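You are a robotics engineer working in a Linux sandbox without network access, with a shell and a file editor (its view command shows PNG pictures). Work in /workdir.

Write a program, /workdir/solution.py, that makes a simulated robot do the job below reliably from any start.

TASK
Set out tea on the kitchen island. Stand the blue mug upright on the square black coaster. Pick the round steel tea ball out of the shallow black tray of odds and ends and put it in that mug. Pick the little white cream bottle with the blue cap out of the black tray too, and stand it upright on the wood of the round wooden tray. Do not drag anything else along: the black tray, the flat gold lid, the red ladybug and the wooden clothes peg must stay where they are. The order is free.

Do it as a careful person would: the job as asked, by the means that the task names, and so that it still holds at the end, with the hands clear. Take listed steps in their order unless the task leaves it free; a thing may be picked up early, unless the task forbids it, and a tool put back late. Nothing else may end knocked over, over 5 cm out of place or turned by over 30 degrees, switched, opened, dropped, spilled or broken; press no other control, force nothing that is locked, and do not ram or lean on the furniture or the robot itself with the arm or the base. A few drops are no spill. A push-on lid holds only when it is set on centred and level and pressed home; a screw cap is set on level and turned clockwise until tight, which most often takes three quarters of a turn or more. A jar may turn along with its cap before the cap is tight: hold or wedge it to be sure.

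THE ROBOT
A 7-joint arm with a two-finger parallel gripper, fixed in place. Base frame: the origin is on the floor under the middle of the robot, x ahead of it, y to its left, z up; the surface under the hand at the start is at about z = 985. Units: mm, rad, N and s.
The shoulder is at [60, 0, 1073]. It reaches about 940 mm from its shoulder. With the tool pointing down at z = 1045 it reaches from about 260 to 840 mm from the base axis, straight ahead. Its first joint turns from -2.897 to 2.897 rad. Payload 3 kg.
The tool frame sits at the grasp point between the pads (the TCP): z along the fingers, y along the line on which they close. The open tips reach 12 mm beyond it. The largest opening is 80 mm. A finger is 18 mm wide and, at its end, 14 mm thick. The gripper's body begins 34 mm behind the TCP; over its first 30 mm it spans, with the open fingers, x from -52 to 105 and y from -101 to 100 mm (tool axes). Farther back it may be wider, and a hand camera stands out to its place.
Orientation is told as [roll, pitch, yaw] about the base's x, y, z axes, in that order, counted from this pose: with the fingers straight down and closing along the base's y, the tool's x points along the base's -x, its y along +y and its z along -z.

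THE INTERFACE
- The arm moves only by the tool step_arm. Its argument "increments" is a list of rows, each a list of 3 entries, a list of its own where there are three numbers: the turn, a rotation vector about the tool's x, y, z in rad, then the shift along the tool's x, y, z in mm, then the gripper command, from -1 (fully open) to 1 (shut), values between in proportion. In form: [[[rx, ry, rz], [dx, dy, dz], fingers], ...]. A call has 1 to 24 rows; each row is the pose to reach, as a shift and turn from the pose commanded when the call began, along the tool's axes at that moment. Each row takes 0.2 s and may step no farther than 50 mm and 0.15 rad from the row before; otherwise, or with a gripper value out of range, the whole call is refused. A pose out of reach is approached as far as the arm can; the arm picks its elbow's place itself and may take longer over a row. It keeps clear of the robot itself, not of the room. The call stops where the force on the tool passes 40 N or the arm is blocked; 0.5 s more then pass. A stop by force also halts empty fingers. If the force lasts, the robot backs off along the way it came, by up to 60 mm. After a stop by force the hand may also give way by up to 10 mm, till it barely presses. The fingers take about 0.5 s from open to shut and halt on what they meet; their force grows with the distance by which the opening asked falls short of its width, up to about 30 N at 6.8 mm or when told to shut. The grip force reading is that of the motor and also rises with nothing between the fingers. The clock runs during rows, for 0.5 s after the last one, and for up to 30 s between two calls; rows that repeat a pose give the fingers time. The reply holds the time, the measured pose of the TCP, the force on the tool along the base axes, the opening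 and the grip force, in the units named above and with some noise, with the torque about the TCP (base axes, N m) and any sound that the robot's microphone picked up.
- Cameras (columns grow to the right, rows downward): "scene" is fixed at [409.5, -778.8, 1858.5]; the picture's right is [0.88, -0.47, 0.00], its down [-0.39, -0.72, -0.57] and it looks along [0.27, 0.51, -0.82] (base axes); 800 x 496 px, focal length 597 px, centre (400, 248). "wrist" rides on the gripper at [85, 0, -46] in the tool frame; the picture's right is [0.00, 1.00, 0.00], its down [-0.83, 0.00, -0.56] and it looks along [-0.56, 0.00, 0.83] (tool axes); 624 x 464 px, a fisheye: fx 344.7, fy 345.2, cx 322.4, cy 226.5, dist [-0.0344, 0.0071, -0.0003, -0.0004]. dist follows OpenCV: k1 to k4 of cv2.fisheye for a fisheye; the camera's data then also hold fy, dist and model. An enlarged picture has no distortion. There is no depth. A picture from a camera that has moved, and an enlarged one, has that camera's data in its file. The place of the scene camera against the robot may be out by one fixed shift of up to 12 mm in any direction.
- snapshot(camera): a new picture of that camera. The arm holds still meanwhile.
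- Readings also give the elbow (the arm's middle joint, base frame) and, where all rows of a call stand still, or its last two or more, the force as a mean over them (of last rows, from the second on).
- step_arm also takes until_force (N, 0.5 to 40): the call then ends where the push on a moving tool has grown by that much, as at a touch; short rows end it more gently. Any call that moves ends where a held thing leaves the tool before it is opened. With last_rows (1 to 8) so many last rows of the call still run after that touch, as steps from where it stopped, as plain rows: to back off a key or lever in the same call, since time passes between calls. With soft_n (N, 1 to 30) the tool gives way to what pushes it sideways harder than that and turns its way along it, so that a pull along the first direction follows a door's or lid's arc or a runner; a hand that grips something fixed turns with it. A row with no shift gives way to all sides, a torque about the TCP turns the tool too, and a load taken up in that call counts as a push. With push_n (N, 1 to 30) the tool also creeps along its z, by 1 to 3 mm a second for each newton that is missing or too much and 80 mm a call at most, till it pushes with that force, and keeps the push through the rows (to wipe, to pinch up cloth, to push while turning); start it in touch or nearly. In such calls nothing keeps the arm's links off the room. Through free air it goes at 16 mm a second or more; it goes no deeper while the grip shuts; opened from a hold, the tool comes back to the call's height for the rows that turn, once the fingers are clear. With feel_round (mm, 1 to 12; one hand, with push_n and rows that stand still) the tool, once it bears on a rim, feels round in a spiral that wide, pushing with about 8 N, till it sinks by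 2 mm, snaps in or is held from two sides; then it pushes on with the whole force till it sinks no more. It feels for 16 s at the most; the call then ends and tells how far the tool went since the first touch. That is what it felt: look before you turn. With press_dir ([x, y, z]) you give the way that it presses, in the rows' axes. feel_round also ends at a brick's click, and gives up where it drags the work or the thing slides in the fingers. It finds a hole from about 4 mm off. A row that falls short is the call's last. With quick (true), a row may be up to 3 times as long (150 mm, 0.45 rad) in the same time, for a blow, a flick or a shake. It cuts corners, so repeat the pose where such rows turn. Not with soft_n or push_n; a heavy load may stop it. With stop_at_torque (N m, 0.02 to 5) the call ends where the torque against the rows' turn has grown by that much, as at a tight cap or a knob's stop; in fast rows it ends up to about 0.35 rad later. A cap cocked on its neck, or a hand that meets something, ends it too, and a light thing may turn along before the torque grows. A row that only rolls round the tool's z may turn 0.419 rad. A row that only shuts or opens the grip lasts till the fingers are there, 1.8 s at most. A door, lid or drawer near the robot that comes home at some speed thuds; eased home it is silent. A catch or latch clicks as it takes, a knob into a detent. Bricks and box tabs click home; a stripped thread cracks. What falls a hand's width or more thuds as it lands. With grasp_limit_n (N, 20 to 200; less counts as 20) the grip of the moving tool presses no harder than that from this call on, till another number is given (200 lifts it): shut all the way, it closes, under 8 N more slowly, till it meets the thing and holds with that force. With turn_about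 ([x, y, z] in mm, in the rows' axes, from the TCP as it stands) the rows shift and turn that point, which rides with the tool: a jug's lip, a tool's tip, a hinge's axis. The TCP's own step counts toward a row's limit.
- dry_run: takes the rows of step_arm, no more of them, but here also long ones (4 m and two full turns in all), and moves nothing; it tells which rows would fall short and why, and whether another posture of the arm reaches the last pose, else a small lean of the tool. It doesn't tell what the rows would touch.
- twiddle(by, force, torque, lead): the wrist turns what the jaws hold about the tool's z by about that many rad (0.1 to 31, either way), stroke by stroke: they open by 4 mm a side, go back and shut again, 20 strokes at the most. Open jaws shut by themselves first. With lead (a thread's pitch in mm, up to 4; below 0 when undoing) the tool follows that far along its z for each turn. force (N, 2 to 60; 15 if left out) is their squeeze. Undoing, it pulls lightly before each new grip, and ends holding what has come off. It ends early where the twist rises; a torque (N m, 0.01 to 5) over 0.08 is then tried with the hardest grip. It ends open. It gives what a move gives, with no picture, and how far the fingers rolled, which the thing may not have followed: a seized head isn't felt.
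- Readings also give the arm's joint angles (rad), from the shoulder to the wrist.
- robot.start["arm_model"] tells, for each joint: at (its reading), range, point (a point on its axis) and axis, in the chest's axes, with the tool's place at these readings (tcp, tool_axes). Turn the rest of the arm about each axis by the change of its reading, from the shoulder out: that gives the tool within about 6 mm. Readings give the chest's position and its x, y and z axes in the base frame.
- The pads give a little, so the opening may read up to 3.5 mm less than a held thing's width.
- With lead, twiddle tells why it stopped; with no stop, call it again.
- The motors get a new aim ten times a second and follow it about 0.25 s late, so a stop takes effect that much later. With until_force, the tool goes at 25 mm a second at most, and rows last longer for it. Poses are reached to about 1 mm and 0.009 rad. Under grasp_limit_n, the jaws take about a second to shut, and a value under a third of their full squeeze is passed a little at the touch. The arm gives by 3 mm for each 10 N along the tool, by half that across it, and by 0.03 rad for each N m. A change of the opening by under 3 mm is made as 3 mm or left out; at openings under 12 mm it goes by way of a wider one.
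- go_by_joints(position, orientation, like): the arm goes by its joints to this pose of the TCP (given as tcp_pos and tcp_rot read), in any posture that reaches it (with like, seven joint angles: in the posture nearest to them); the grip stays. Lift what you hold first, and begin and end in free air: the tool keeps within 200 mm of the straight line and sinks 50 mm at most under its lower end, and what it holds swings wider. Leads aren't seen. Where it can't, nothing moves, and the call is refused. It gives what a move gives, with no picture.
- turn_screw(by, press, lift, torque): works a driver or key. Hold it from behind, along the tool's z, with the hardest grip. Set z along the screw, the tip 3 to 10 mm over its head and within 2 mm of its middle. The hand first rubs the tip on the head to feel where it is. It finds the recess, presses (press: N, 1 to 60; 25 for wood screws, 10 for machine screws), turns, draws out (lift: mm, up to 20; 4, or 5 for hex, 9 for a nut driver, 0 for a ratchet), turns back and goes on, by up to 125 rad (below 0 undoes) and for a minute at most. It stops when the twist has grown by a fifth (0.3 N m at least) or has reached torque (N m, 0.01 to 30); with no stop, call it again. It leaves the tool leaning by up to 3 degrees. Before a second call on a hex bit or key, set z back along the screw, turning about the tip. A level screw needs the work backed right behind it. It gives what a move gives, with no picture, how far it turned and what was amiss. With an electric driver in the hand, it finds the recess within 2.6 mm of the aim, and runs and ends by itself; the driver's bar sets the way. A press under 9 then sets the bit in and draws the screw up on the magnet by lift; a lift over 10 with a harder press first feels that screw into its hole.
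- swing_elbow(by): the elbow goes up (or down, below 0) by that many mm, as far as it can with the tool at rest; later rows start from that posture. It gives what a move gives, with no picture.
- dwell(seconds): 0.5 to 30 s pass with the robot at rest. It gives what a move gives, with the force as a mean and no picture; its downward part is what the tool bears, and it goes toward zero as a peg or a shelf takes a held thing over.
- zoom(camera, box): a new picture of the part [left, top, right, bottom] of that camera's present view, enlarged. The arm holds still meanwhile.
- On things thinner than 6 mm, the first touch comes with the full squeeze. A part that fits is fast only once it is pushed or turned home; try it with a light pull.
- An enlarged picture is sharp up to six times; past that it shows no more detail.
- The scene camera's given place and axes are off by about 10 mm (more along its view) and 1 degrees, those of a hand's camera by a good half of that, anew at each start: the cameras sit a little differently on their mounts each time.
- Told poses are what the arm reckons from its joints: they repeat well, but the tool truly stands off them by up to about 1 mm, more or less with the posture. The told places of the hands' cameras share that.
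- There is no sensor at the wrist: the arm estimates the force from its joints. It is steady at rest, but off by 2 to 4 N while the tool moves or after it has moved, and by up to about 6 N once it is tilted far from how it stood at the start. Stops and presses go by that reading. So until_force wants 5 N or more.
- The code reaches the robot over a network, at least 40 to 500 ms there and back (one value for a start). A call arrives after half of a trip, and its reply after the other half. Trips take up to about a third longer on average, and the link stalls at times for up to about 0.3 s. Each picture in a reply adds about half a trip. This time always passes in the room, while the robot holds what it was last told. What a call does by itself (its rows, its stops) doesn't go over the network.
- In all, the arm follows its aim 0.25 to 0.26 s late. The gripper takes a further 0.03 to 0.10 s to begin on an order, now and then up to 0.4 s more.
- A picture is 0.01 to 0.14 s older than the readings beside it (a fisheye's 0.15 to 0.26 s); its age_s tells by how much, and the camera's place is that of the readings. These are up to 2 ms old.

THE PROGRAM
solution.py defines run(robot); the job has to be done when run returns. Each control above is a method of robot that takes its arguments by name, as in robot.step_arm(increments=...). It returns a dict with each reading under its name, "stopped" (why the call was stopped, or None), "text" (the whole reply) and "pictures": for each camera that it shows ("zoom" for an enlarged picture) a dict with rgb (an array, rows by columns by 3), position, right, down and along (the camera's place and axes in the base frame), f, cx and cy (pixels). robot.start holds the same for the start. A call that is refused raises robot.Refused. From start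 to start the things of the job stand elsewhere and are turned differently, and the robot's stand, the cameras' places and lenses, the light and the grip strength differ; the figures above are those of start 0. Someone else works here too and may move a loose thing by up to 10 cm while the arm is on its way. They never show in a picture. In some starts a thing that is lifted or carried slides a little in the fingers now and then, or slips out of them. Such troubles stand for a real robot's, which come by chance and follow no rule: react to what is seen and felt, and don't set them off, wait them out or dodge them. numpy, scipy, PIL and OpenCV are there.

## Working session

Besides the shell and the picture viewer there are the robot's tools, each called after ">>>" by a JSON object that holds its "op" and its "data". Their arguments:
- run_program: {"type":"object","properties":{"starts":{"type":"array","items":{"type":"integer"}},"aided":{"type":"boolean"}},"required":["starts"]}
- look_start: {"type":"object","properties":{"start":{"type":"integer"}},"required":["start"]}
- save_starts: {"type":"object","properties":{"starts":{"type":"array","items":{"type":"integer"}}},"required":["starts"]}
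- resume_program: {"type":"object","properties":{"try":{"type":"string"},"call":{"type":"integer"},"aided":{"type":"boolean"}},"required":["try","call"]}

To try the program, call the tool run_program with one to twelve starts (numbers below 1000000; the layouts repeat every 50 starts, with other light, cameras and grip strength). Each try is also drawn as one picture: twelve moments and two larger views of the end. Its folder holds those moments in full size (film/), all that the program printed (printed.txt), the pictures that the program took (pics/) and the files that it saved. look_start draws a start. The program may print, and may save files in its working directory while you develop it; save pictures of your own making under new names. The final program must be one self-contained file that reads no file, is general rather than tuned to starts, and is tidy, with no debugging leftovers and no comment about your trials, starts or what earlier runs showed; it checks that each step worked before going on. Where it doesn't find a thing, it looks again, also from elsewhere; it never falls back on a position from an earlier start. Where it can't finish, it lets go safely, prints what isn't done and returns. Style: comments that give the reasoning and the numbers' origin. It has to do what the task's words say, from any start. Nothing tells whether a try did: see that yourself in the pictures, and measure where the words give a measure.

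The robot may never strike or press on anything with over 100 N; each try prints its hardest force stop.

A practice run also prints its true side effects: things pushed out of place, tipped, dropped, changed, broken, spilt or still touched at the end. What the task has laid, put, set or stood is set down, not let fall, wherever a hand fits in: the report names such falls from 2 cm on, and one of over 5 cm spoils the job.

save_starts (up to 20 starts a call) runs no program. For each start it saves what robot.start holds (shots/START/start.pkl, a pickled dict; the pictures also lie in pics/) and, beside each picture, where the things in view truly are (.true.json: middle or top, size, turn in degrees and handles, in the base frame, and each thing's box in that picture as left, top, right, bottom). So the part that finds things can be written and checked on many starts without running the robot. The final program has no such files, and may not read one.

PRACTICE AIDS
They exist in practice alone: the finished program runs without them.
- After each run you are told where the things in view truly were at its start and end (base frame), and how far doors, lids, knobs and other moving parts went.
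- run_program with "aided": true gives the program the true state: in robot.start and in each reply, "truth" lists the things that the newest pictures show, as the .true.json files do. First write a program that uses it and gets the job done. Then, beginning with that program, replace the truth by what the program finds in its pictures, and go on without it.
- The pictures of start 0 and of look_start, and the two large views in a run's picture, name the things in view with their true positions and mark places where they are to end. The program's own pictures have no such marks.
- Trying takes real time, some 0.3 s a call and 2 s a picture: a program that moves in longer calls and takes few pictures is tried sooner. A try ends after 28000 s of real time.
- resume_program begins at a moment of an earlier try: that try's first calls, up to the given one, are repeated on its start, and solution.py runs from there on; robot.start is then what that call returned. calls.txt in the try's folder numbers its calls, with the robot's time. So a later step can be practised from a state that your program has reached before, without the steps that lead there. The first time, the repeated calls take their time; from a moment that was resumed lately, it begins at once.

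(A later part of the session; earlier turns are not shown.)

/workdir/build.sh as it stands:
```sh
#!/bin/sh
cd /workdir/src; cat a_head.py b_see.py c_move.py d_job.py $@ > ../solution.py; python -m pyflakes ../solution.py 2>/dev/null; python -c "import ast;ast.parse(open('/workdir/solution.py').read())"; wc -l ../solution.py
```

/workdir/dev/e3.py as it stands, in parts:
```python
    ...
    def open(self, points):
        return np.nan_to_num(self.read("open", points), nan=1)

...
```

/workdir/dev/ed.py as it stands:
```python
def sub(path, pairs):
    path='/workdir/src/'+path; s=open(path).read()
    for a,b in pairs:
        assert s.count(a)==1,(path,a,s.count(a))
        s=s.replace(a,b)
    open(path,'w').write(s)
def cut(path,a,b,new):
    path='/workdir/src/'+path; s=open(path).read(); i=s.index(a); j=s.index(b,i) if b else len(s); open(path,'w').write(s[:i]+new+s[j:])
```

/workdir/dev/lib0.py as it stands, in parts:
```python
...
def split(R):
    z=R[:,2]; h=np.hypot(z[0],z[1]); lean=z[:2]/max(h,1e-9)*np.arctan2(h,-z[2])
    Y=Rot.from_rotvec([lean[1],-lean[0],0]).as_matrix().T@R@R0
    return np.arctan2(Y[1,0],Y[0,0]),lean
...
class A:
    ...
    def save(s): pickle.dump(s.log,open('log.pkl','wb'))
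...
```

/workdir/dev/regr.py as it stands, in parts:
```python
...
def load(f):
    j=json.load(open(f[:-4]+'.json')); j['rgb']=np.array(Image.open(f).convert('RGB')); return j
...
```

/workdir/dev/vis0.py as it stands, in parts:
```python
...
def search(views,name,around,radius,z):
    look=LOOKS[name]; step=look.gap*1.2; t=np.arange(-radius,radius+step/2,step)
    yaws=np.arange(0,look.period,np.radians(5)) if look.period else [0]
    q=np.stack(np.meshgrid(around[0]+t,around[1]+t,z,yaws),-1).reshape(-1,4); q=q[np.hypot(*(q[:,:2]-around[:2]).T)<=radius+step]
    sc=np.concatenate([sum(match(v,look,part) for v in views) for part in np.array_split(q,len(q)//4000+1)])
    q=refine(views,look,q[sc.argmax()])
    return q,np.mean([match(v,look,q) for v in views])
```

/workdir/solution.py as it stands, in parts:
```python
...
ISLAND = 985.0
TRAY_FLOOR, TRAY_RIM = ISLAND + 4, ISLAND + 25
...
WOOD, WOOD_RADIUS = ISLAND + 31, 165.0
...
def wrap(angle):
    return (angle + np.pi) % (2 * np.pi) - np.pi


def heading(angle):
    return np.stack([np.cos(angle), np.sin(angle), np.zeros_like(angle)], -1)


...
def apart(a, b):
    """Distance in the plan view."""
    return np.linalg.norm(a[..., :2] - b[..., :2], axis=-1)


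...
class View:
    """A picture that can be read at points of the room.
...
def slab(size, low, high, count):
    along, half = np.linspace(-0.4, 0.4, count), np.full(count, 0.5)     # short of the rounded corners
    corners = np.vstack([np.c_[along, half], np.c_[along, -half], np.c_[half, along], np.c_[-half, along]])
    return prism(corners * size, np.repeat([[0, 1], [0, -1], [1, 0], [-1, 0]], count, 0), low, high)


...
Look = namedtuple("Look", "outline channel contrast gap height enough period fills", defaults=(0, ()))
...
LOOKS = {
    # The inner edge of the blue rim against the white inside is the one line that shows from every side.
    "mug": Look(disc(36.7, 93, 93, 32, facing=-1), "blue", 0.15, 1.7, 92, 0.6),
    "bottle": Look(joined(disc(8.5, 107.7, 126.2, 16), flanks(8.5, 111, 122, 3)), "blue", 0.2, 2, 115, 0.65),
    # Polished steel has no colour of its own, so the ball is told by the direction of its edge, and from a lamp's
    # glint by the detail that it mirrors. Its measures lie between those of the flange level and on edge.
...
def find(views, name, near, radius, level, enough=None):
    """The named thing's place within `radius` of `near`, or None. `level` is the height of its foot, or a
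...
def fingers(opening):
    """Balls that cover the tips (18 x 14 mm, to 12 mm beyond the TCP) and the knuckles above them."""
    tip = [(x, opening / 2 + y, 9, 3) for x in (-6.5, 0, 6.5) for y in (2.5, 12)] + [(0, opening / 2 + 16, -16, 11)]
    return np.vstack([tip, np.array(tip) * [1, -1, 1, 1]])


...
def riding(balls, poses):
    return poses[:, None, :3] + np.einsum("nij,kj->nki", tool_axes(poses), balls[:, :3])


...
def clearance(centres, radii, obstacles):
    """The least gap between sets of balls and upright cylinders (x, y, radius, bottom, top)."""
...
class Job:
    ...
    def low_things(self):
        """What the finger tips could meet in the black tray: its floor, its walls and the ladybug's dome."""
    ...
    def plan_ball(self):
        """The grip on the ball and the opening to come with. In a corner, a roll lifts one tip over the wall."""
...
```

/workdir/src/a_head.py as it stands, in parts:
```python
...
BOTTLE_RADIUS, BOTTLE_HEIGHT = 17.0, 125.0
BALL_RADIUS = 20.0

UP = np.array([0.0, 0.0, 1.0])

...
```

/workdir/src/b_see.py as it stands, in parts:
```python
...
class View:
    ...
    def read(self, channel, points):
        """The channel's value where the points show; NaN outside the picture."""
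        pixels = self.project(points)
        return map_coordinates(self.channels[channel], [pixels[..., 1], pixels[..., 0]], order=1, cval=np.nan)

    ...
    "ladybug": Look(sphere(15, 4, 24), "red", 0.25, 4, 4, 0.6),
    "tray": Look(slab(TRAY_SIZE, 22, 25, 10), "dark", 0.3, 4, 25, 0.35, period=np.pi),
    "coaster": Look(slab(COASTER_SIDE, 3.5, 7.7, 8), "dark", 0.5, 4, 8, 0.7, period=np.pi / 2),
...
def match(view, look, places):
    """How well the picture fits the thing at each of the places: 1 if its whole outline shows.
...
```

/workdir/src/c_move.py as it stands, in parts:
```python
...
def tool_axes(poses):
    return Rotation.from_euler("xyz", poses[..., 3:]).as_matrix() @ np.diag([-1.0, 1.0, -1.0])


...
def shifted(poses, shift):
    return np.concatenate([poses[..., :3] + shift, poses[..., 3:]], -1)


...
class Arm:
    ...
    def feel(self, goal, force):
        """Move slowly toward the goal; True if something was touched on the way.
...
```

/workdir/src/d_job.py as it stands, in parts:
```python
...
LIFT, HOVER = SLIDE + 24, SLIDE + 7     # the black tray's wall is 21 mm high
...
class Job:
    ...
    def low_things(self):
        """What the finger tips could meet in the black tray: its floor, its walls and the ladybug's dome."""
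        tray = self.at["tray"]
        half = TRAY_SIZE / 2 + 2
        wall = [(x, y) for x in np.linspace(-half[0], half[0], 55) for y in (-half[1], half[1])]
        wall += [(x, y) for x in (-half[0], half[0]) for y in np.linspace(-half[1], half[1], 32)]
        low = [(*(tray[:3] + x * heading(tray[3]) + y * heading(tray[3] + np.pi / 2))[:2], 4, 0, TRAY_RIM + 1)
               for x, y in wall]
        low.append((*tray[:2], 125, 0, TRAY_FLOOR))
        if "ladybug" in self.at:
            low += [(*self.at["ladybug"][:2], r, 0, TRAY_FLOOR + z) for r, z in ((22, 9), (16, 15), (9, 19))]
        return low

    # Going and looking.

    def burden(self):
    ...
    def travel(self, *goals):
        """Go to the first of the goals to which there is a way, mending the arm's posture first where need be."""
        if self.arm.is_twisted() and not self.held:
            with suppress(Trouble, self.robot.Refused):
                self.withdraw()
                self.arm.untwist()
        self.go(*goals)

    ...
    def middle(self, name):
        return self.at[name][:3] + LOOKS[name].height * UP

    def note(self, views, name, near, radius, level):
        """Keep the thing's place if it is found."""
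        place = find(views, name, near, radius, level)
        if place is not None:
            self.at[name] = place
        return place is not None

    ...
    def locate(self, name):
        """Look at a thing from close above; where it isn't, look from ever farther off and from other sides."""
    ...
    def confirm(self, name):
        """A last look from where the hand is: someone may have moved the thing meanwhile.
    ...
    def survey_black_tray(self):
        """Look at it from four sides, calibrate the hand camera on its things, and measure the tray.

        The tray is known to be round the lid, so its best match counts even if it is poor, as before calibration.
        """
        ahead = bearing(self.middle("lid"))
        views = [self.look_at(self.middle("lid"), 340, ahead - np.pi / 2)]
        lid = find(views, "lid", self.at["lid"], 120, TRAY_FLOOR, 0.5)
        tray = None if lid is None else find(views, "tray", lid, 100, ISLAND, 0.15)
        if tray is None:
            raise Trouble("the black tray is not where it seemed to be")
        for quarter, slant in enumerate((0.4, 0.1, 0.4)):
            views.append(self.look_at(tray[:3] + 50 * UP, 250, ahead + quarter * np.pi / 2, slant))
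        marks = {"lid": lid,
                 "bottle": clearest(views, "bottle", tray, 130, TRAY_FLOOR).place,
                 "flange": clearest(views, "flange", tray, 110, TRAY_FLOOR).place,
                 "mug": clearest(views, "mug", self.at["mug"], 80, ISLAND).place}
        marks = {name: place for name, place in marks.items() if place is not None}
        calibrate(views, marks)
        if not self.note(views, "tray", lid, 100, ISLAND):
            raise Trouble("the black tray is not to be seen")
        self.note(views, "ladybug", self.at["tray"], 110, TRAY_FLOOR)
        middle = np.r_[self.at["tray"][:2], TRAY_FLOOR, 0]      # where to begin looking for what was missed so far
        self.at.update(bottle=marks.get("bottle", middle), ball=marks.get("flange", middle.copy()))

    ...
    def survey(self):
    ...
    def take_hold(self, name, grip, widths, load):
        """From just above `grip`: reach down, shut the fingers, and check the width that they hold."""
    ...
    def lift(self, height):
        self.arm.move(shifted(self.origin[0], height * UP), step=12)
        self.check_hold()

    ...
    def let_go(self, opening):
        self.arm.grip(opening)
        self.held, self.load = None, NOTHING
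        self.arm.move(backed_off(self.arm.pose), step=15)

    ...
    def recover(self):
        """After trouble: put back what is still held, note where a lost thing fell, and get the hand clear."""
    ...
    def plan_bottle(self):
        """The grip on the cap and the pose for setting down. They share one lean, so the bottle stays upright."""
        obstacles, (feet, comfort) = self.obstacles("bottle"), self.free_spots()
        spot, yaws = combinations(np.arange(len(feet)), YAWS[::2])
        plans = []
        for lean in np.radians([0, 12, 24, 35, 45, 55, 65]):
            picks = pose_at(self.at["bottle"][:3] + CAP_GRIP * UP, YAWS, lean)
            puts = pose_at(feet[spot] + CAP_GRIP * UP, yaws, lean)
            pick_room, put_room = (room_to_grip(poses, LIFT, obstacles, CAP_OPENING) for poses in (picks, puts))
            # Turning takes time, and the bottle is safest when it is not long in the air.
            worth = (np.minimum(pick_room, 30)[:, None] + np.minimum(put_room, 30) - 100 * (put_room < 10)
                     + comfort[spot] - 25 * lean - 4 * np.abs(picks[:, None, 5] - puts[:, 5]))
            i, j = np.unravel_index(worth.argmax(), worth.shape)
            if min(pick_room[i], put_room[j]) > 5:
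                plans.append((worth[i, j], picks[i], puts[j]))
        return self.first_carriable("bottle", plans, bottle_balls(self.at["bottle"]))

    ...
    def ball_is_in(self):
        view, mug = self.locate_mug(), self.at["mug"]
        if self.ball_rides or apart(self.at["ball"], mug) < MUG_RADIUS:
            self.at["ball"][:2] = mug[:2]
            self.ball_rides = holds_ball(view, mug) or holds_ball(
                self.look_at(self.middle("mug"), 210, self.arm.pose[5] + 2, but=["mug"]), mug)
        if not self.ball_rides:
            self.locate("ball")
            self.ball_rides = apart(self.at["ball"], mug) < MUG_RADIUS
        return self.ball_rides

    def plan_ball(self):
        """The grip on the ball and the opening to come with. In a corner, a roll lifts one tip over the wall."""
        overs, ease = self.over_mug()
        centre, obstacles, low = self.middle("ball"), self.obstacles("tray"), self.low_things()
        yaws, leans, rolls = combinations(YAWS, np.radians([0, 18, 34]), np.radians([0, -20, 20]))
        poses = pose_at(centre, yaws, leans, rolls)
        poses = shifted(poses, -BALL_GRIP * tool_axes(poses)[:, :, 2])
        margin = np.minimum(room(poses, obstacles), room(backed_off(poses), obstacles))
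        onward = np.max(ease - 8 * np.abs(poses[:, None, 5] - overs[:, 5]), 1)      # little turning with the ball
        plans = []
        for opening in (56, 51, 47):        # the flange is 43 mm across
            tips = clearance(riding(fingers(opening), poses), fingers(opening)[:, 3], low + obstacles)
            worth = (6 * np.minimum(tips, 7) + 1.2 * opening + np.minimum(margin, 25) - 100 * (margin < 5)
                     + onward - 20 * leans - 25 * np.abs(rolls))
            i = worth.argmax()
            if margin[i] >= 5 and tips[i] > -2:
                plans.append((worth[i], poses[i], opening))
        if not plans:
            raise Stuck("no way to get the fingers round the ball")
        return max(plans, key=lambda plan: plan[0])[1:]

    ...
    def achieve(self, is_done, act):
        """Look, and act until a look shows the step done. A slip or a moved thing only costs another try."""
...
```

View /workdir/dev/m1.png

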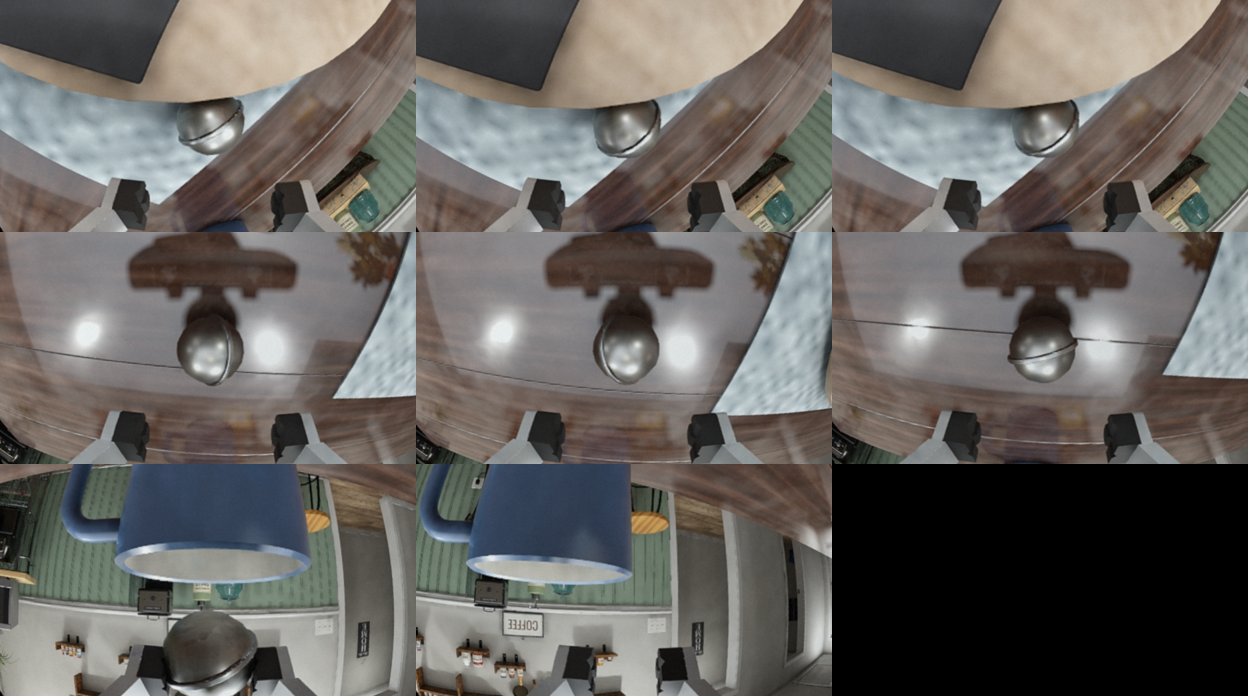

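```bash
cd /workdir; python - <<'E'
import glob,re
rows=[]
for f in sorted(glob.glob('runs/0*/out.txt')):
    L=open(f).read().split('\n'); seq=[]
    for i,l in enumerate(L):
        if 'confirm<put_ball_in' in l:
            w=None;res='?'
            for m in L[i+1:i+14]:
                if w is None:
                    x=re.match(r'\s+arm \[.*, ([\d.]+)\] w ([\d.]+) F \[[^\]]*\] $',m)
                    if x: w=float(x.group(2)); z=float(x.group(1))
                if 'left the tool' in m and 'Trouble' in m: res='LOST'+re.search(r'row (\d+)',m).group(1); break
                if 'Trouble' in m: res='other'; break
                if re.match(r'#\d+ put_ball_in',m): res='ok'; break
            if w: seq.append('%.1f@%.0f:%s'%(w,z,res))
    if len(seq)>1 or any('ok' not in s for s in seq): print(f[5:-8],' '.join(seq))
    rows+=seq
print(len(rows))
E
```

```text
019_start51 39.8@1017:LOST8 34.2@1016:ok
019_start60 40.3@1016:LOST6 42.8@1016:ok
024_start114 40.5@1016:LOST13 42.5@1012:ok
027_start156 40.3@1017:LOST5 36.6@1019:ok
029_start205 36.6@1017:LOST5 34.6@1017:LOST6 36.0@1014:ok
032_start112 40.5@1015:LOST5 43.3@1015:ok
035_start112 40.5@1015:LOST6 43.5@1015:ok
035_start213 40.4@1015:LOST9
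035_start310 40.1@1016:LOST5 37.6@1015:ok
035_start468 39.8@1015:LOST6 37.8@1015:ok
035_start501 40.7@1015:LOST6 43.3@1015:LOST4 36.9@1014:ok
122
```

```bash
cd /workdir; python - <<'E'
import glob, json, numpy as np
from PIL import Image
sel=[]
for f in sorted(glob.glob('runs/037_start39/pics/*_wrist.json')):
    j=json.load(open(f)); p=np.array(j['position']); a=np.array(j['along'])
    if p[2]<1235 and np.hypot(p[0]-388,p[1]-319)<130 and int(f[-14:-11])>55: print(f[-14:-11], p.round(), a.round(2)); sel.append(f[:-5]+'.png')
im=Image.new('RGB',(1248,696))
for i,f in enumerate(sel[:9]): im.paste(Image.open(f).resize((416,309)).crop((0,50,416,282)),((i%3)*416,(i//3)*232))
im.save('dev/m1.png')
E
```

```text
060 [ 372.  329. 1196.] [ 0.42  0.36 -0.83]
071 [ 371.  329. 1196.] [ 0.43  0.36 -0.83]
076 [ 371.  328. 1197.] [ 0.43  0.36 -0.83]
092 [ 380.  321. 1220.] [-0.07  0.02 -1.  ]
095 [ 322.  264. 1118.] [ 0.43  0.36 -0.83]
101 [ 391.  314. 1219.] [ 0.05 -0.06 -1.  ]
104 [ 367.  341. 1220.] [ 0.05 -0.06 -1.  ]
107 [ 437.  302. 1119.] [-0.49  0.28 -0.83]
```

View /workdir/dev/m1.png

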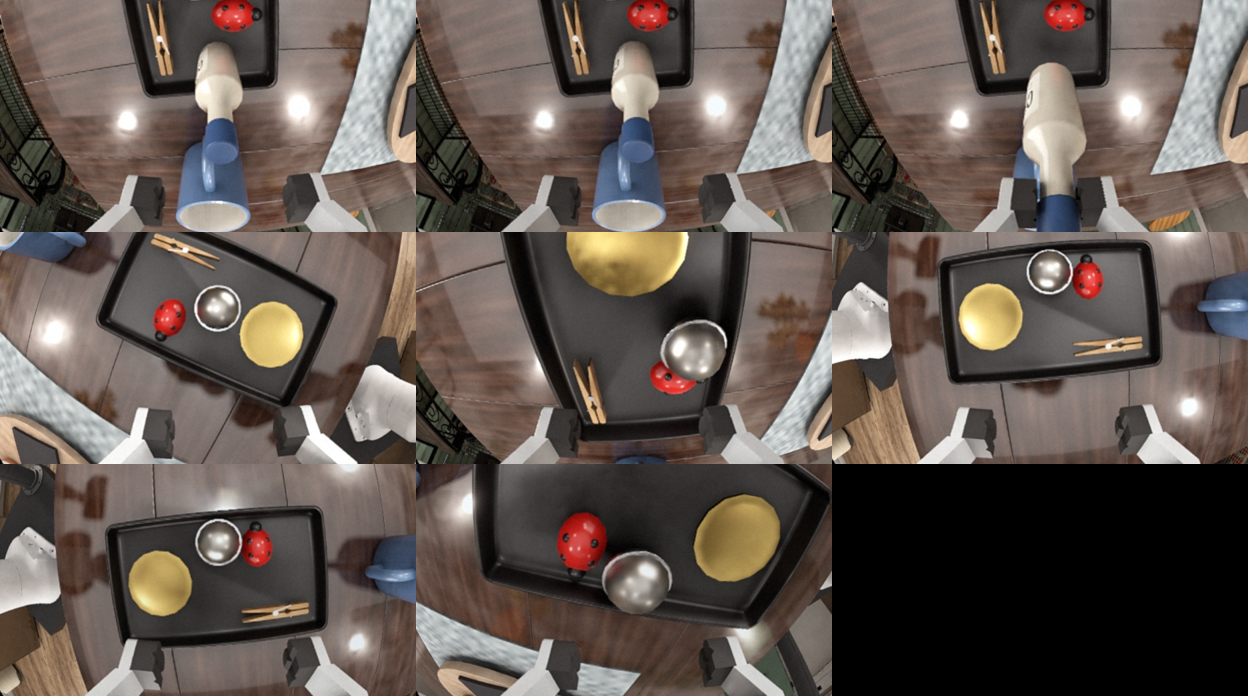

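```bash
cd /workdir; ./build.sh; cat > dev/ballplan.py <<'E'
import sys, pickle, numpy as np
sys.path.insert(0,'/workdir')
import solution as S
from solution import *
class R:
    start=pickle.load(open(sorted(__import__('glob').glob('/workdir/shots/*/start.pkl'))[0],'rb'))
    class Refused(Exception): pass
j=Job(R()); j.vase_doubt=0
q=np.radians(45)
j.at=dict(tray=np.r_[388,319,ISLAND,q],ladybug=np.r_[397,367,TRAY_FLOOR,0],mug=np.r_[557,475,ISLAND,np.radians(-137)],wood=np.r_[198,695,ISLAND,0],vase=np.r_[254,737,WOOD,0],bottle=np.r_[156,595,WOOD,0],ball=np.r_[0,0,TRAY_FLOOR,0])
def gap(p,o): return clearance(riding(fingers(o),p[None]),fingers(o)[:,3],j.low_things())[0]
if __name__=='__main__':
  for u,v in [(0,0),(0,36),(-2,38),(2,36),(-5,39),(40,-10),(70,38),(84,39),(84,-39),(-84,39),(0,-39),(75,10),(20,-5)]:
    j.at['ball'][:2]=(j.at['tray'][:3]+u*heading(q)+v*heading(q+np.pi/2))[:2]
    try: p,o=j.plan_ball(); print((u,v),j.at['ball'][:2].round(),np.degrees(p[3:]).round(),o,'gap open %.1f shut %.1f'%(gap(p,o),gap(p,40)))
    except Stuck as e: print((u,v),e)
E
python dev/ballplan.py
```

```text
1353 ../solution.py
(0, 0) [388. 319.] [ 0. -0. 40.] 56 gap open 9.2 shut 9.2
(0, 36) [363. 344.] [  0.  -0. 150.] 56 gap open -1.0 shut -1.0
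(-2, 38) [360. 344.] [  0.  -0. 150.] 56 gap open -1.0 shut -1.0
(2, 36) [364. 346.] [  0.  -0. 150.] 56 gap open -1.0 shut -1.0
(-5, 39) [357. 343.] [ 0. -0. 50.] 56 gap open -0.9 shut -5.9
(40, -10) [423. 340.] [  0.  -0. 110.] 56 gap open 9.4 shut 7.3
(70, 38) [411. 395.] [20. -0. 60.] 56 gap open 0.4 shut -0.2
(84, 39) [420. 406.] [ 0. -0. 50.] 56 gap open -1.0 shut -6.0
(84, -39) [475. 351.] [-20.  -0.  90.] 56 gap open 0.4 shut -0.2
(-84, 39) [301. 287.] [ 0. -0. 40.] 56 gap open -1.0 shut -6.0
(0, -39) [416. 291.] [  0.  -0. 130.] 56 gap open 7.1 shut 7.8
(75, 10) [434. 379.] [  0. -18.  30.] 51 gap open 8.4 shut 11.6
(20, -5) [406. 330.] [ 0. -0. 80.] 56 gap open 10.4 shut 8.2
```

```bash
cd /workdir; python - <<'E'
import glob, json
f=sorted(glob.glob('shots/*/pics/*wrist*.true.json'))[0]
for f in sorted(glob.glob('shots/0/pics/*.true.json')):
    j=json.load(open(f))
    L=j if isinstance(j,list) else j.get('things') or j.get('truth') or list(j.values())[0]
    for o in L:
        if any(k in o['name'] for k in ('peg','lady','lid','drip','ball')): print({k:v for k,v in o.items() if k!='box'})
    break
E
cat > dev/peg.py <<'E'
import sys, glob, pickle, numpy as np
sys.path.insert(0,'/workdir')
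import solution as S
from solution import *
opts={'orange':Look(slab(np.array([72.,11.]),3,9,8),'orange',0.15,3,9,0.5,period=np.pi),
      'gold':Look(slab(np.array([72.,11.]),3,9,8),'gold',0.2,3,9,0.5,period=np.pi),
      'light':Look(slab(np.array([72.,11.]),3,9,8),'light',0.5,3,9,0.5,period=np.pi)}
for f in sorted(glob.glob('runs/03[35]_*/log.pkl')):
    log=pickle.load(open(f,'rb'))
    idx=[i for i,l in enumerate(log) if 'survey_black_tray' in l[0]][-4:]
    mount=log[-1][3]; cast=log[-1][4]; T=log[idx[-1]][2]
    views=[View(log[i][1],cast,mount) for i in idx]
    s=f[5:-8]
    for k,look in opts.items():
        LOOKS['peg']=look
        p=find(views,'peg',T['tray'],100,TRAY_FLOOR,-9)
        s+='  %s %.2f e%.0f a%.0f'%(k,max(match(v,look,p) for v in views),apart(p,T['peg']),np.degrees(wrap(2*(p[3]-T['peg'][3]))/2))
    print(s)
E
time python dev/peg.py
```

```text
{'name': 'tea ball', 'centre': [458.0, -415.0, 1009.0], 'size': [42.0, 42.0, 40.0], 'yaw': -45.0, 'tilt': 0, 'foot_top_z': [989.0, 1029.0]}
{'name': 'canning lid', 'centre': [414.0, -371.0, 990.0], 'size': [68.0, 68.0, 3.0], 'yaw': -45.0, 'tilt': 0, 'foot_top_z': [989.0, 992.0]}
{'name': 'ladybug magnet', 'centre': [506.0, -423.0, 998.0], 'size': [32.0, 40.0, 18.0], 'yaw': -45.0, 'tilt': 0, 'foot_top_z': [989.0, 1007.0]}
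{'name': 'clothes peg', 'centre': [468.0, -482.0, 994.0], 'size': [72.0, 12.0, 10.0], 'yaw': -45.0, 'tilt': 0, 'foot_top_z': [989.0, 999.0]}
{'name': 'black drip tray', 'centre': [458.0, -415.0, 997.0], 'size': [220.0, 130.0, 25.0], 'yaw': -45.0, 'tilt': 0, 'foot_top_z': [985.0, 1010.0]}
033_start107  orange 0.59 e2 a0  gold 0.73 e1 a-1  light 0.77 e10 a0
033_start112  orange 0.62 e2 a-0  gold 0.80 e2 a-0  light 0.37 e90 a9
033_start310  orange 0.66 e1 a-0  gold 0.73 e1 a-1  light 0.76 e10 a0
033_start360  orange 0.61 e2 a0  gold 0.81 e1 a-1  light 0.59 e15 a-1
033_start410  orange 0.56 e3 a3  gold 0.75 e2 a-1  light 0.75 e11 a1
033_start451  orange 0.58 e1 a-0  gold 0.74 e1 a-2  light 0.59 e16 a-1
033_start453  orange 0.74 e2 a-0  gold 0.79 e2 a-1  light 0.68 e11 a0
033_start457  orange 0.63 e1 a-0  gold 0.74 e0 a-2  light 0.56 e55 a44
033_start461  orange 0.72 e2 a-0  gold 0.79 e1 a-1  light 0.69 e10 a0
033_start463  orange 0.63 e2 a0  gold 0.79 e2 a-0  light 0.78 e10 a0
033_start466  orange 0.71 e2 a0  gold 0.84 e2 a-0  light 0.80 e12 a1
033_start468  orange 0.60 e4 a-0  gold 0.77 e4 a-1  light 0.77 e3 a0
035_start107  orange 0.63 e2 a0  gold 0.75 e1 a-1  light 0.50 e89 a12
035_start112  orange 0.61 e2 a-0  gold 0.79 e2 a-1  light 0.54 e87 a16
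035_start213  orange 0.58 e2 a0  gold 0.80 e2 a-1  light 0.77 e10 a0
035_start310  orange 0.66 e1 a-0  gold 0.76 e1 a-0  light 0.78 e10 a0
035_start360  orange 0.61 e2 a0  gold 0.82 e1 a-1  light 0.48 e15 a-0
035_start463  orange 0.60 e2 a-0  gold 0.79 e2 a-0  light 0.78 e10 a0
035_start468  orange 0.64 e4 a-0  gold 0.78 e3 a-1  light 0.76 e3 a1
035_start501  orange 0.59 e1 a-1  gold 0.79 e0 a-1  light 0.53 e88 a16
035_start505  orange 0.60 e2 a-0  gold 0.73 e2 a-0  light 0.65 e15 a-0
035_start509  orange 0.56 e2 a0  gold 0.75 e1 a-1  light 0.75 e10 a0
035_start514  orange 0.81 e3 a0  gold 0.81 e2 a-1  light 0.79 e11 a1
035_start516  orange 0.69 e2 a1  gold 0.79 e3 a-1  light 0.77 e12 a0
real	5m53.695s
user	5m51.444s
sys	0m0.854s
```

```bash
cd /workdir/dev; python - <<'E'
from ed import *
sub('a_head.py',[("BALL_RADIUS = 20.0\n","BALL_RADIUS = 20.0\nPEG_SIZE = np.array([72.0, 11.0])\n")])
sub('b_see.py',[("""    "tray": Look(slab""","""    "peg": Look(slab(PEG_SIZE, 3, 9, 8), "gold", 0.2, 3.5, 9, 0.55, period=np.pi),
    "tray": Look(slab""")])
sub('d_job.py',[("""its floor, its walls and the ladybug's dome.\"\"\"""","""its floor, its walls and the odds and ends.\"\"\""""),
("""        low.append((*tray[:2], 125, 0, TRAY_FLOOR))
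""","""        low += [(*tray[:2], 125, 0, TRAY_FLOOR), (*self.at["lid"][:2], 35, 0, TRAY_FLOOR + 4)]
"""),
("""for r, z in ((22, 9), (16, 15), (9, 19))]
""","""for r, z in ((22, 9), (16, 15), (9, 19))]
        if "peg" in self.at:
            peg = self.at["peg"]
            low += [(*(peg[:3] + out * heading(peg[3]))[:2], 8, 0, TRAY_FLOOR + 10) for out in range(-30, 31, 6)]
"""),
("""        self.note(views, "ladybug", self.at["tray"], 110, TRAY_FLOOR)
""","""        for name in ("ladybug", "peg"):
            self.note(views, name, self.at["tray"], 100, TRAY_FLOOR)
"""),
("""        self.at.update(bottle=marks.get""","""        self.at.update(lid=lid, bottle=marks.get"""),
("""            self.locate("ball")
""","""            self.note([self.locate("ball")], "ladybug", self.at["tray"], 100, TRAY_FLOOR)       # it is easily nudged
"""),
("""        \"\"\"The grip on the ball and the opening to come with. In a corner, a roll lifts one tip over the wall.\"\"\"
""","""        \"\"\"The grip on the ball and the opening to come with.

        The tips have to be free both open and shut, or they would sweep something along. In a tight spot, a roll
        lifts one of them over the wall or the ladybug.
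        \"\"\"
"""),
("np.radians([0, -20, 20]))","np.radians([0, -10, 10, -15, 15, -20, 20]))"),
("""        plans = []
        for opening in (56, 51, 47):        # the flange is 43 mm across
            tips = clearance(riding(fingers(opening), poses), fingers(opening)[:, 3], low + obstacles)
            worth = (6 * np.minimum(tips, 7) + 1.2 * opening + np.minimum(margin, 25) - 100 * (margin < 5)
                     + onward - 20 * leans - 25 * np.abs(rolls))
""","""        plans = []
        for opening in (56, 51, 47):        # the flange is 43 mm across, the ball 38 from pole to pole
            sweep = np.vstack([fingers(opening), fingers(38)])
            tips = clearance(riding(sweep, poses), sweep[:, 3], low + obstacles)
            worth = (6 * np.minimum(tips, 7) + 20 * np.minimum(tips, 1.5) + 1.2 * opening
                     + np.minimum(margin, 25) - 100 * (margin < 5) + onward - 20 * leans - 25 * np.abs(rolls))
""")])
E
cd ..; ./build.sh; awk 'length>120' solution.py; cat > dev/ballgrid.py <<'E'
import sys; sys.path.insert(0,'/workdir/dev')
from ballplan import *
import time
def P(u,v): return (j.at['tray'][:3]+u*heading(q)+v*heading(q+np.pi/2))[:2]
j.at['lid']=np.r_[P(-62,0),TRAY_FLOOR,0]; j.at['peg']=np.r_[P(55,-40),TRAY_FLOOR,q]; j.at['ladybug'][:2]=P(40,28)
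t=time.time(); n=0
for v in (39,30,20,10,0,-10,-20,-30,-39):
    s='%4d '%v
    for u in (-84,-60,-30,-15,-5,2,10,25,45,65,77,84):
        j.at['ball'][:2]=P(u,v)
        if apart(j.at['ball'],j.at['ladybug'])<35: s+=' '*11+'|'; continue
        n+=1
        try: p,o=j.plan_ball(); s+='%3.0f,%2.0f,%d,%2.0f|'%(np.degrees(p[3]),-np.degrees(p[4]),(56,51,47).index(o),min(gap(p,o),gap(p,38)))
        except Stuck as e: s+='   STUCK   |'
    print(s)
print((time.time()-t)/n)
E
python dev/ballgrid.py
```

```text
1364 ../solution.py
  39  20, 0,0,-1|  0, 0,2, 6|  0, 0,0, 7|-10, 0,0, 3|-15, 0,1, 4|-15, 0,0, 3|           |           |           |           | 20, 0,0,-1| 20, 0,0,-1|
  30  15, 0,0,-0|  0, 0,2, 6|  0, 0,0, 8|-10, 0,1, 5|-10, 0,0, 3|-15, 0,0, 3|           |           |           |           | 20, 0,1, 1| 20, 0,2, 2|
  20 -10, 0,2, 1|  0, 0,1, 7|  0, 0,0, 8|  0, 0,0, 8|  0,18,0, 7|-10, 0,0, 6|           |           |           |           | 15, 0,0, 2| 15, 0,0, 2|
  10   0, 0,1, 8|  0, 0,0, 9|  0, 0,0,10|  0, 0,0, 8|  0, 0,0, 7|  0, 0,0, 9|           |           |           |           |  0,18,2, 7|  0,18,2, 6|
   0   0, 0,0, 8|  0, 0,0, 9|  0, 0,0,10|  0, 0,0,10|  0, 0,0, 8|  0, 0,0, 8|  0, 0,0, 9|           |           |-10, 0,0, 6|-10, 0,0, 7|-10,18,0, 6|
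 -10   0, 0,1, 8|  0, 0,0, 9|  0, 0,0,10|  0, 0,0, 7|  0, 0,0,10|  0, 0,0,10|  0, 0,0,10|  0, 0,0,11|  0,18,0, 7|-10, 0,0, 7|-10,18,0, 6|-10,18,0, 5|
 -20  10, 0,2, 1|  0, 0,1, 7|  0, 0,0, 8|  0, 0,0, 8|  0, 0,0, 8|  0, 0,0, 7|  0, 0,0, 7|  0, 0,0, 9|-10, 0,0, 7|  0, 0,0, 3|-15,18,1, 3|-15, 0,0, 2|
 -30 -15, 0,0,-0|  0, 0,2, 6|  0, 0,0, 8|  0, 0,0, 6|  0,18,0, 7|-10, 0,0, 6|-10, 0,0, 7|-10, 0,0, 7|  0, 0,0, 4|-15, 0,0, 3|-20, 0,2, 2|-20, 0,2, 2|
 -39  20, 0,0,-1|  0, 0,2, 6|  0, 0,0, 7|  0, 0,0, 4|-10, 0,0, 5|-10, 0,0, 7|-10, 0,0, 7|-10, 0,0, 7|  0, 0,0, 4|  0, 0,2, 1|-20, 0,0,-1|-20, 0,0,-1|
0.385222151544359
```

```bash
cd /workdir; python - <<'E'
import glob
fs=sorted(glob.glob('runs/037_start39/pics/*_wrist.json'))[1:]
cs=[l.split() for l in open('runs/037_start39/calls.txt') if 'snapshot' in l]
print([(f[-14:-11],c[0]) for f,c in zip(fs,cs)][14:30])
E
./build.sh z_dev.py
```

```text
[('060', '45'), ('069', '52'), ('071', '54'), ('076', '58'), ('087', '67'), ('089', '69'), ('092', '71'), ('095', '74'), ('099', '77'), ('101', '79'), ('104', '81'), ('107', '84'), ('115', '91'), ('125', '100'), ('128', '102'), ('130', '104')]
1447 ../solution.py
```

>>> {"op": "resume_program", "data": {"try": "037_start39", "call": 77, "aided": true}}

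```text
start 39: the program ran to its end; ended at 556 s after 154 calls; force stops 0; side effects: none; picture: runs/040_start39/film.png
truly, at the start (base frame, mm): mug middle [543.0, 462.0, 1031.0], turned -137.0 degrees; slate coaster middle [282.0, 632.0, 1020.0], turned 61.0 degrees; tea ball middle [388.0, 319.0, 1009.0], turned 45.0 degrees; miniature bottle middle [440.0, 385.0, 1051.0], turned 45.0 degrees; wooden turntable tray middle [198.0, 695.0, 1002.0], turned 41.0 degrees; canning lid middle [344.0, 275.0, 990.0], turned 45.0 degrees; ladybug magnet middle [397.0, 367.0, 998.0], turned 45.0 degrees; clothes peg middle [455.0, 329.0, 994.0], turned 45.0 degrees; black drip tray middle [388.0, 319.0, 997.0], turned 45.0 degrees
truly, at the end (base frame, mm): mug middle [267.0, 619.0, 1070.0], turned -138.0 degrees; slate coaster middle [282.0, 632.0, 1020.0], turned 61.0 degrees; miniature bottle middle [156.0, 595.0, 1078.0], turned 49.0 degrees; wooden turntable tray middle [198.0, 695.0, 1002.0], turned 41.0 degrees; canning lid middle [344.0, 275.0, 990.0], turned 45.0 degrees; ladybug magnet middle [397.0, 367.0, 998.0], turned 45.0 degrees; clothes peg middle [455.0, 329.0, 994.0], turned 45.0 degrees; black drip tray middle [388.0, 319.0, 997.0], turned 45.0 degrees; dried flower bunch middle [254.0, 737.0, 1182.0], turned 41.0 degrees
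truly, parts that move: right island drawer slides from 0 (shut) to 360 (open) mm: 0 at the start, 0 to 0 on the way, 0 at the end
```

```bash
cd /workdir; grep -vE "^   ~ (mug|ball) \[ *-?[0-9]+\. +-?[0-9]+\. +-?[012]\.\]|DRIFT|skim|handle" runs/040_start39/out.txt | cut -c1-130 | head -70
```

```text
    find lid 1.00 err [ 3.2 -1.   0. ] 
    find vase 0.14 [ 730.  379. 1016.] NO
    find mug 1.00 err [1.3 0.6 0. ] 
#0 find_roughly<survey<run [ 372.  251. 1435.] [ 0. -0. 38.] t 216.5
#1 find_roughly<survey<run [ 372.  251. 1435.] [ 0. -0. 38.] t 216.5
    find vase 0.96 [ 252.  735. 1016.] 
    find vase 0.85 [ 245.  735. 1016.] 
#2 look_at<survey_black_tray<survey [ 387.  226. 1251.] [ -0.  30. -50.] t 223.1
    find lid 0.95 err [1.6 0.3 0. ] 
    find tray 0.99 err [1.7 1.1 0. ] 
#3 look_at<survey_black_tray<survey [ 396.  325. 1227.] [ 0.  0. 40.] t 229.7
#4 look_at<survey_black_tray<survey [ 363.  351. 1222.] [ -1.  10. 130.] t 234.8
#5 look_at<survey_black_tray<survey [ 383.  315. 1227.] [ -0.  -0. 220.] t 240.1
#6 look_at<survey_wooden_tray<survey [ 363.  542. 1397.] [  0. -30. 120.] t 254.8
    find vase 0.98 err [-0.1 -0.7  0. ] 
    find wood 0.50 err [-2.1 -1.  -3. ] 
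    find candle 0.77 err [-4.5  2.1  0. ] 
    find coaster 0.72 err [ 0. -1.  0.] 
#7 look_at<survey_wooden_tray<survey [ 317.  593. 1238.] [ -0. -20. 140.] t 260.2
    find vase 1.00 err [-0.6 -0.2  0. ] 
    find wood 0.72 err [-1.9 -0.8 -3. ] 
    find candle 0.78 err [-4.3  1.   0. ] 
    find coaster 0.99 err [-0.2 -0.8  0. ] 
#8 look_at<survey_wooden_tray<survey [ 103.  616. 1274.] [ -0.  30. 220.] t 270.5
    find vase 0.99 err [-0.9  0.4  0. ] 
    find wood 0.81 err [-2.  -0.8 -3. ] 
    find candle 1.00 err [-1.7 -0.6  0. ] 
    find coaster 1.00 err [-0.4 -0.1  0. ] 
#9 look_at<locate<locate_mug [ 516.  440. 1206.] [  0.  30. 220.] t 277.3
    find mug 1.00 err [-1.8 -1.7  0. ] 
#10 look_at<locate<bottle_is_set [ 343.  282. 1232.] [  0.  30. 220.] t 280.9
    find bottle 0.34 err [ 325.2 -192.2  -31. ] NO
#11 look_at<locate<bottle_is_set [ 383.  321. 1292.] [  0.  10. -30.] t 292.2
    find bottle 0.70 err [ 352.5 -166.8  -31. ] 
#12 look_at<locate<bottle_is_set [ 559.  400. 1228.] [ -0.  30. -30.] t 295.8
    find bottle 0.50 err [ 351.2 -165.3  -31. ] NO
#13 look_at<locate<bottle_is_set [ 384.  301. 1329.] [-0. 10. 80.] t 301.9
    find bottle 0.64 err [ 343.4 -159.4  -31. ] NO
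#14 look_at<locate<bottle_is_set [ 417.  324. 1367.] [ -0.  10. 190.] t 307.7
    find bottle 0.74 err [ 350.1 -179.3  -31. ] 
#15 look_at<locate<bottle_is_set [ 448.  405. 1227.] [  0.  30. 190.] t 311.3
    find bottle 0.43 err [ 359.9 -154.1  -31. ] NO
#16 look_at<locate<bottle_is_set [ 452.  205. 1394.] [ -0.  30. -60.] t 321.9
    find bottle 0.72 err [ 340.1 -192.9  -31. ] 
#17 look_at<locate<bottle_is_set [ 525.  353. 1227.] [  0.  30. -60.] t 326.1
    find bottle 0.59 err [ 364.7 -161.   -31. ] NO
#18 look_at<locate<bottle_is_set [ 353.  277. 1443.] [ 0. 10. 50.] t 332.2
    find bottle 1.00 err [-4.4 -0.1  0. ] 
#19 look_at<locate<bottle_is_set [  98.  615. 1258.] [ -0.  30. 160.] t 339.3
    find bottle 1.00 err [-1.4 -0.7  0. ] 
UNTWIST [0.255, -0.339, 0.649, 1.349, 0.232, 2.056, -1.81] -> [1.21, -0.241, -0.009, 1.353, -0.003, 2.032, -1.592] [205.3, 373.0, 
#20 look_at<locate<locate_mug [ 501.  495. 1205.] [ -0.  30. 160.] t 349.6
    find mug 1.00 err [-2.  -1.2  0. ] 
#21 look_at<locate<ball_is_in [ 309.  365. 1135.] [ -0.  30. 160.] t 353.3
    find ball 0.96 err [-0.7 -0.2  0. ] 
    find ladybug 0.97 err [-0.9 -0.5  0. ] 
#22 confirm<put_ball_in<achieve [ 351.  335. 1068.] [-15.  -0. 130.] t 358.6
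    find ball 0.58 err [-2.3  2.9  0. ] 
    arm [362.2, 343.6, 1015.6] w 37.4 F [-0.7, 1.3, 4.1] 
REL #23 ball lifted lean -0 w 37.4 [-0. -1.  0.] tilt 4
   ~ ball [192. 131. 108.] z 1097.0 tilt 19
#24 put_ball_in<achieve<run [ 556.  475. 1123.] [  0.   0. 130.] t 370.8
    find mug 0.79 err [-2.4 -1.7  0. ] 
    arm [555.3, 474.7, 1076.0] w 37.4 F [0.8, 2.7, 1.3] stopped in row 18: the force on the tool changed by as much 
    arm [555.3, 474.7, 1076.0] w 37.4 F [1.4, 1.3, 2.2] stopped in row 3: the force on the tool changed by as much a
    arm [554.9, 473.9, 1077.7] w 42.2 F [1.4, 0.7, 0.8] 
    arm [554.9, 474.0, 1077.7] w 26.4 F [1.3, 0.6, 1.6] 
   ~ ball [  -7.   -7. -106.] z 991.0 tilt 0
#25 look_at<locate<locate_mug [ 510.  511. 1204.] [ -0.  30. 140.] t 387.7
    find mug 1.00 err [-1.4 -0.7  0. ] 
```

```bash
cd /workdir; cat > src/x7.py <<'E'


def experiment(robot):
    job = Job(robot); job.survey(); job.achieve(job.bottle_is_set, job.set_bottle)
    tray = job.at['tray']; d = tray[:2] - job.at['lid'][:2]; q = np.arctan2(d[1], d[0])
    spots = [(82, 37), (-82, 37), (78, 18), (-3, 38), (65, -18), (82, -12), (2, -37), (-82, -37), (30, -14)]
    rng = np.random.default_rng(int(abs(robot.start['pictures']['wrist']['rgb'].astype(int).sum())) % 1000)
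    for i in rng.permutation(len(spots))[:5]:
        u, v = spots[i]
        try:
            job.ball_is_in()
            pick, job.arm.opening = job.plan_ball()
            print('PICK', np.degrees(pick[3:]).round(), job.arm.opening)
            job.travel(shifted(pick, -55 * tool_axes(pick)[:, 2]))
            job.confirm("ball")
            job.take_hold("ball", pick, (32, 45), np.array([[*job.middle("ball"), BALL_RADIUS + 2]]))
            job.lift(LIFT)
            job.at['ball'][:2] = (tray[:3] + u * heading(q) + v * heading(q + np.pi / 2))[:2]
            put, opening = job.plan_ball()
            print('PARK', u, v)
            job.travel(shifted(put, 70 * UP))
            job.arm.feel(shifted(put, 3 * UP), 5); job.let_go(47)
        except Trouble as t:
            print('Trouble', t); job.recover()
    print('FINAL', job.achieve(job.ball_is_in, job.put_ball_in))
E
./build.sh x7.py z_dev.py
```

```text
1472 ../solution.py
```

>>> {"op": "run_program", "data": {"starts": [551,557,560,566], "aided": true}}

```text
start 551: the program ran to its end; ended at 370 s after 138 calls; force stops 0; side effects: none; picture: runs/041_start551/film.png
truly, at the start (base frame, mm): mug middle [896.0, 25.0, 1031.0], turned 149.0 degrees; slate coaster middle [646.0, 417.0, 1020.0], turned 16.0 degrees; tea ball middle [500.0, 121.0, 1009.0], turned 0.0 degrees; miniature bottle middle [583.0, 131.0, 1051.0], turned 0.0 degrees; wooden turntable tray middle [631.0, 522.0, 1002.0], turned -4.0 degrees; canning lid middle [438.0, 121.0, 990.0], turned 0.0 degrees; ladybug magnet middle [540.0, 149.0, 998.0], turned 0.0 degrees; clothes peg middle [555.0, 81.0, 994.0], turned 0.0 degrees; black drip tray middle [500.0, 121.0, 997.0], turned 0.0 degrees; dried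 flower bunch middle [701.0, 512.0, 1182.0], turned -4.0 degrees
truly, at the end (base frame, mm): mug middle [896.0, 25.0, 1031.0], turned 149.0 degrees; tea ball middle [911.0, 24.0, 1008.0], turned 99.0 degrees; miniature bottle middle [533.0, 481.0, 1078.0], turned 0.0 degrees; wooden turntable tray middle [631.0, 522.0, 1002.0], turned -4.0 degrees; canning lid middle [437.0, 120.0, 990.0], turned 1.0 degrees; ladybug magnet middle [539.0, 149.0, 998.0], turned 0.0 degrees; clothes peg middle [554.0, 81.0, 994.0], turned 1.0 degrees; black drip tray middle [498.0, 121.0, 997.0], turned 1.0 degrees

start 557: the program ran to its end; ended at 324 s after 132 calls; force stops 0; side effects: none; picture: runs/041_start557/film.png
truly, at the start (base frame, mm): mug middle [583.0, -229.0, 1031.0], turned -158.0 degrees; slate coaster middle [596.0, 213.0, 1020.0], turned 16.0 degrees; tea ball middle [450.0, -83.0, 1009.0], turned 0.0 degrees; miniature bottle middle [533.0, -73.0, 1051.0], turned 0.0 degrees; wooden turntable tray middle [581.0, 318.0, 1002.0], turned -4.0 degrees; canning lid middle [388.0, -83.0, 990.0], turned 0.0 degrees; ladybug magnet middle [490.0, -55.0, 998.0], turned 0.0 degrees; clothes peg middle [505.0, -123.0, 994.0], turned 0.0 degrees; black drip tray middle [450.0, -83.0, 997.0], turned 0.0 degrees; dried flower bunch middle [651.0, 308.0, 1182.0], turned -4.0 degrees; orange vase middle [651.0, 308.0, 1107.0], turned -4.0 degrees; jar candle middle [554.0, 360.0, 1063.0], turned -4.0 degrees; woven place mat middle [590.0, 297.0, 986.0], turned -4.0 degrees
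truly, at the end (base frame, mm): mug middle [582.0, -229.0, 1031.0], turned -158.0 degrees; slate coaster middle [596.0, 213.0, 1020.0], turned 16.0 degrees; tea ball middle [597.0, -215.0, 1011.0], turned -171.0 degrees; miniature bottle middle [482.0, 279.0, 1078.0], turned 0.0 degrees; wooden turntable tray middle [581.0, 318.0, 1002.0], turned -4.0 degrees; canning lid middle [389.0, -77.0, 990.0], turned 2.0 degrees; ladybug magnet middle [490.0, -55.0, 998.0], turned 0.0 degrees; clothes peg middle [510.0, -125.0, 994.0], turned -4.0 degrees; black drip tray middle [450.0, -83.0, 997.0], turned 0.0 degrees

start 560: the program ran to its end; ended at 411 s after 155 calls; force stops 0; side effects: none; picture: runs/041_start560/film.png
truly, at the start (base frame, mm): mug middle [576.0, 703.0, 1031.0], turned -90.0 degrees; slate coaster middle [337.0, 798.0, 1020.0], turned 61.0 degrees; tea ball middle [443.0, 485.0, 1009.0], turned 45.0 degrees; miniature bottle middle [494.0, 551.0, 1051.0], turned 45.0 degrees; wooden turntable tray middle [252.0, 861.0, 1002.0], turned 41.0 degrees; canning lid middle [399.0, 441.0, 990.0], turned 45.0 degrees; ladybug magnet middle [451.0, 533.0, 998.0], turned 45.0 degrees; clothes peg middle [510.0, 496.0, 994.0], turned 45.0 degrees; black drip tray middle [443.0, 485.0, 997.0], turned 45.0 degrees
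truly, at the end (base frame, mm): mug middle [576.0, 702.0, 1031.0], turned -90.0 degrees; slate coaster middle [337.0, 798.0, 1020.0], turned 61.0 degrees; tea ball middle [585.0, 731.0, 1009.0], turned -168.0 degrees; miniature bottle middle [191.0, 781.0, 1078.0], turned 45.0 degrees; wooden turntable tray middle [252.0, 861.0, 1002.0], turned 41.0 degrees; canning lid middle [402.0, 441.0, 990.0], turned 44.0 degrees; ladybug magnet middle [451.0, 533.0, 998.0], turned 45.0 degrees; clothes peg middle [511.0, 495.0, 994.0], turned 45.0 degrees; black drip tray middle [442.0, 485.0, 997.0], turned 45.0 degrees; dried flower bunch middle [309.0, 903.0, 1182.0], turned 41.0 degrees; orange vase middle [309.0, 903.0, 1107.0], turned 41.0 degrees; woven place mat middle [273.0, 853.0, 986.0], turned 41.0 degrees; jar candle middle [204.0, 872.0, 1063.0], turned 41.0 degrees

start 566: the program ran to its end; ended at 381 s after 133 calls; force stops 0; side effects: none; picture: runs/041_start566/film.png
truly, at the start (base frame, mm): mug middle [144.0, 347.0, 1031.0], turned 108.0 degrees; slate coaster middle [610.0, 220.0, 1020.0], turned -119.0 degrees; tea ball middle [504.0, 533.0, 1009.0], turned -135.0 degrees; miniature bottle middle [452.0, 467.0, 1051.0], turned -135.0 degrees; wooden turntable tray middle [695.0, 156.0, 1002.0], turned -139.0 degrees; canning lid middle [548.0, 576.0, 990.0], turned -135.0 degrees; ladybug magnet middle [496.0, 484.0, 998.0], turned -135.0 degrees; clothes peg middle [437.0, 522.0, 994.0], turned -135.0 degrees; black drip tray middle [504.0, 533.0, 997.0], turned -135.0 degrees; dried flower bunch middle [638.0, 114.0, 1182.0], turned -139.0 degrees; orange vase middle [638.0, 114.0, 1107.0], turned -139.0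 degrees; jar candle middle [743.0, 146.0, 1063.0], turned -139.0 degrees; woven place mat middle [674.0, 165.0, 986.0], turned -139.0 degrees
truly, at the end (base frame, mm): mug middle [144.0, 347.0, 1031.0], turned 108.0 degrees; slate coaster middle [610.0, 220.0, 1020.0], turned -119.0 degrees; tea ball middle [155.0, 329.0, 1008.0], turned 71.0 degrees; miniature bottle middle [736.0, 267.0, 1078.0], turned 175.0 degrees; wooden turntable tray middle [694.0, 156.0, 1002.0], turned -139.0 degrees; canning lid middle [542.0, 574.0, 990.0], turned -132.0 degrees; ladybug magnet middle [495.0, 484.0, 998.0], turned -135.0 degrees; clothes peg middle [435.0, 523.0, 994.0], turned -133.0 degrees; black drip tray middle [503.0, 533.0, 997.0], turned -135.0 degrees
```

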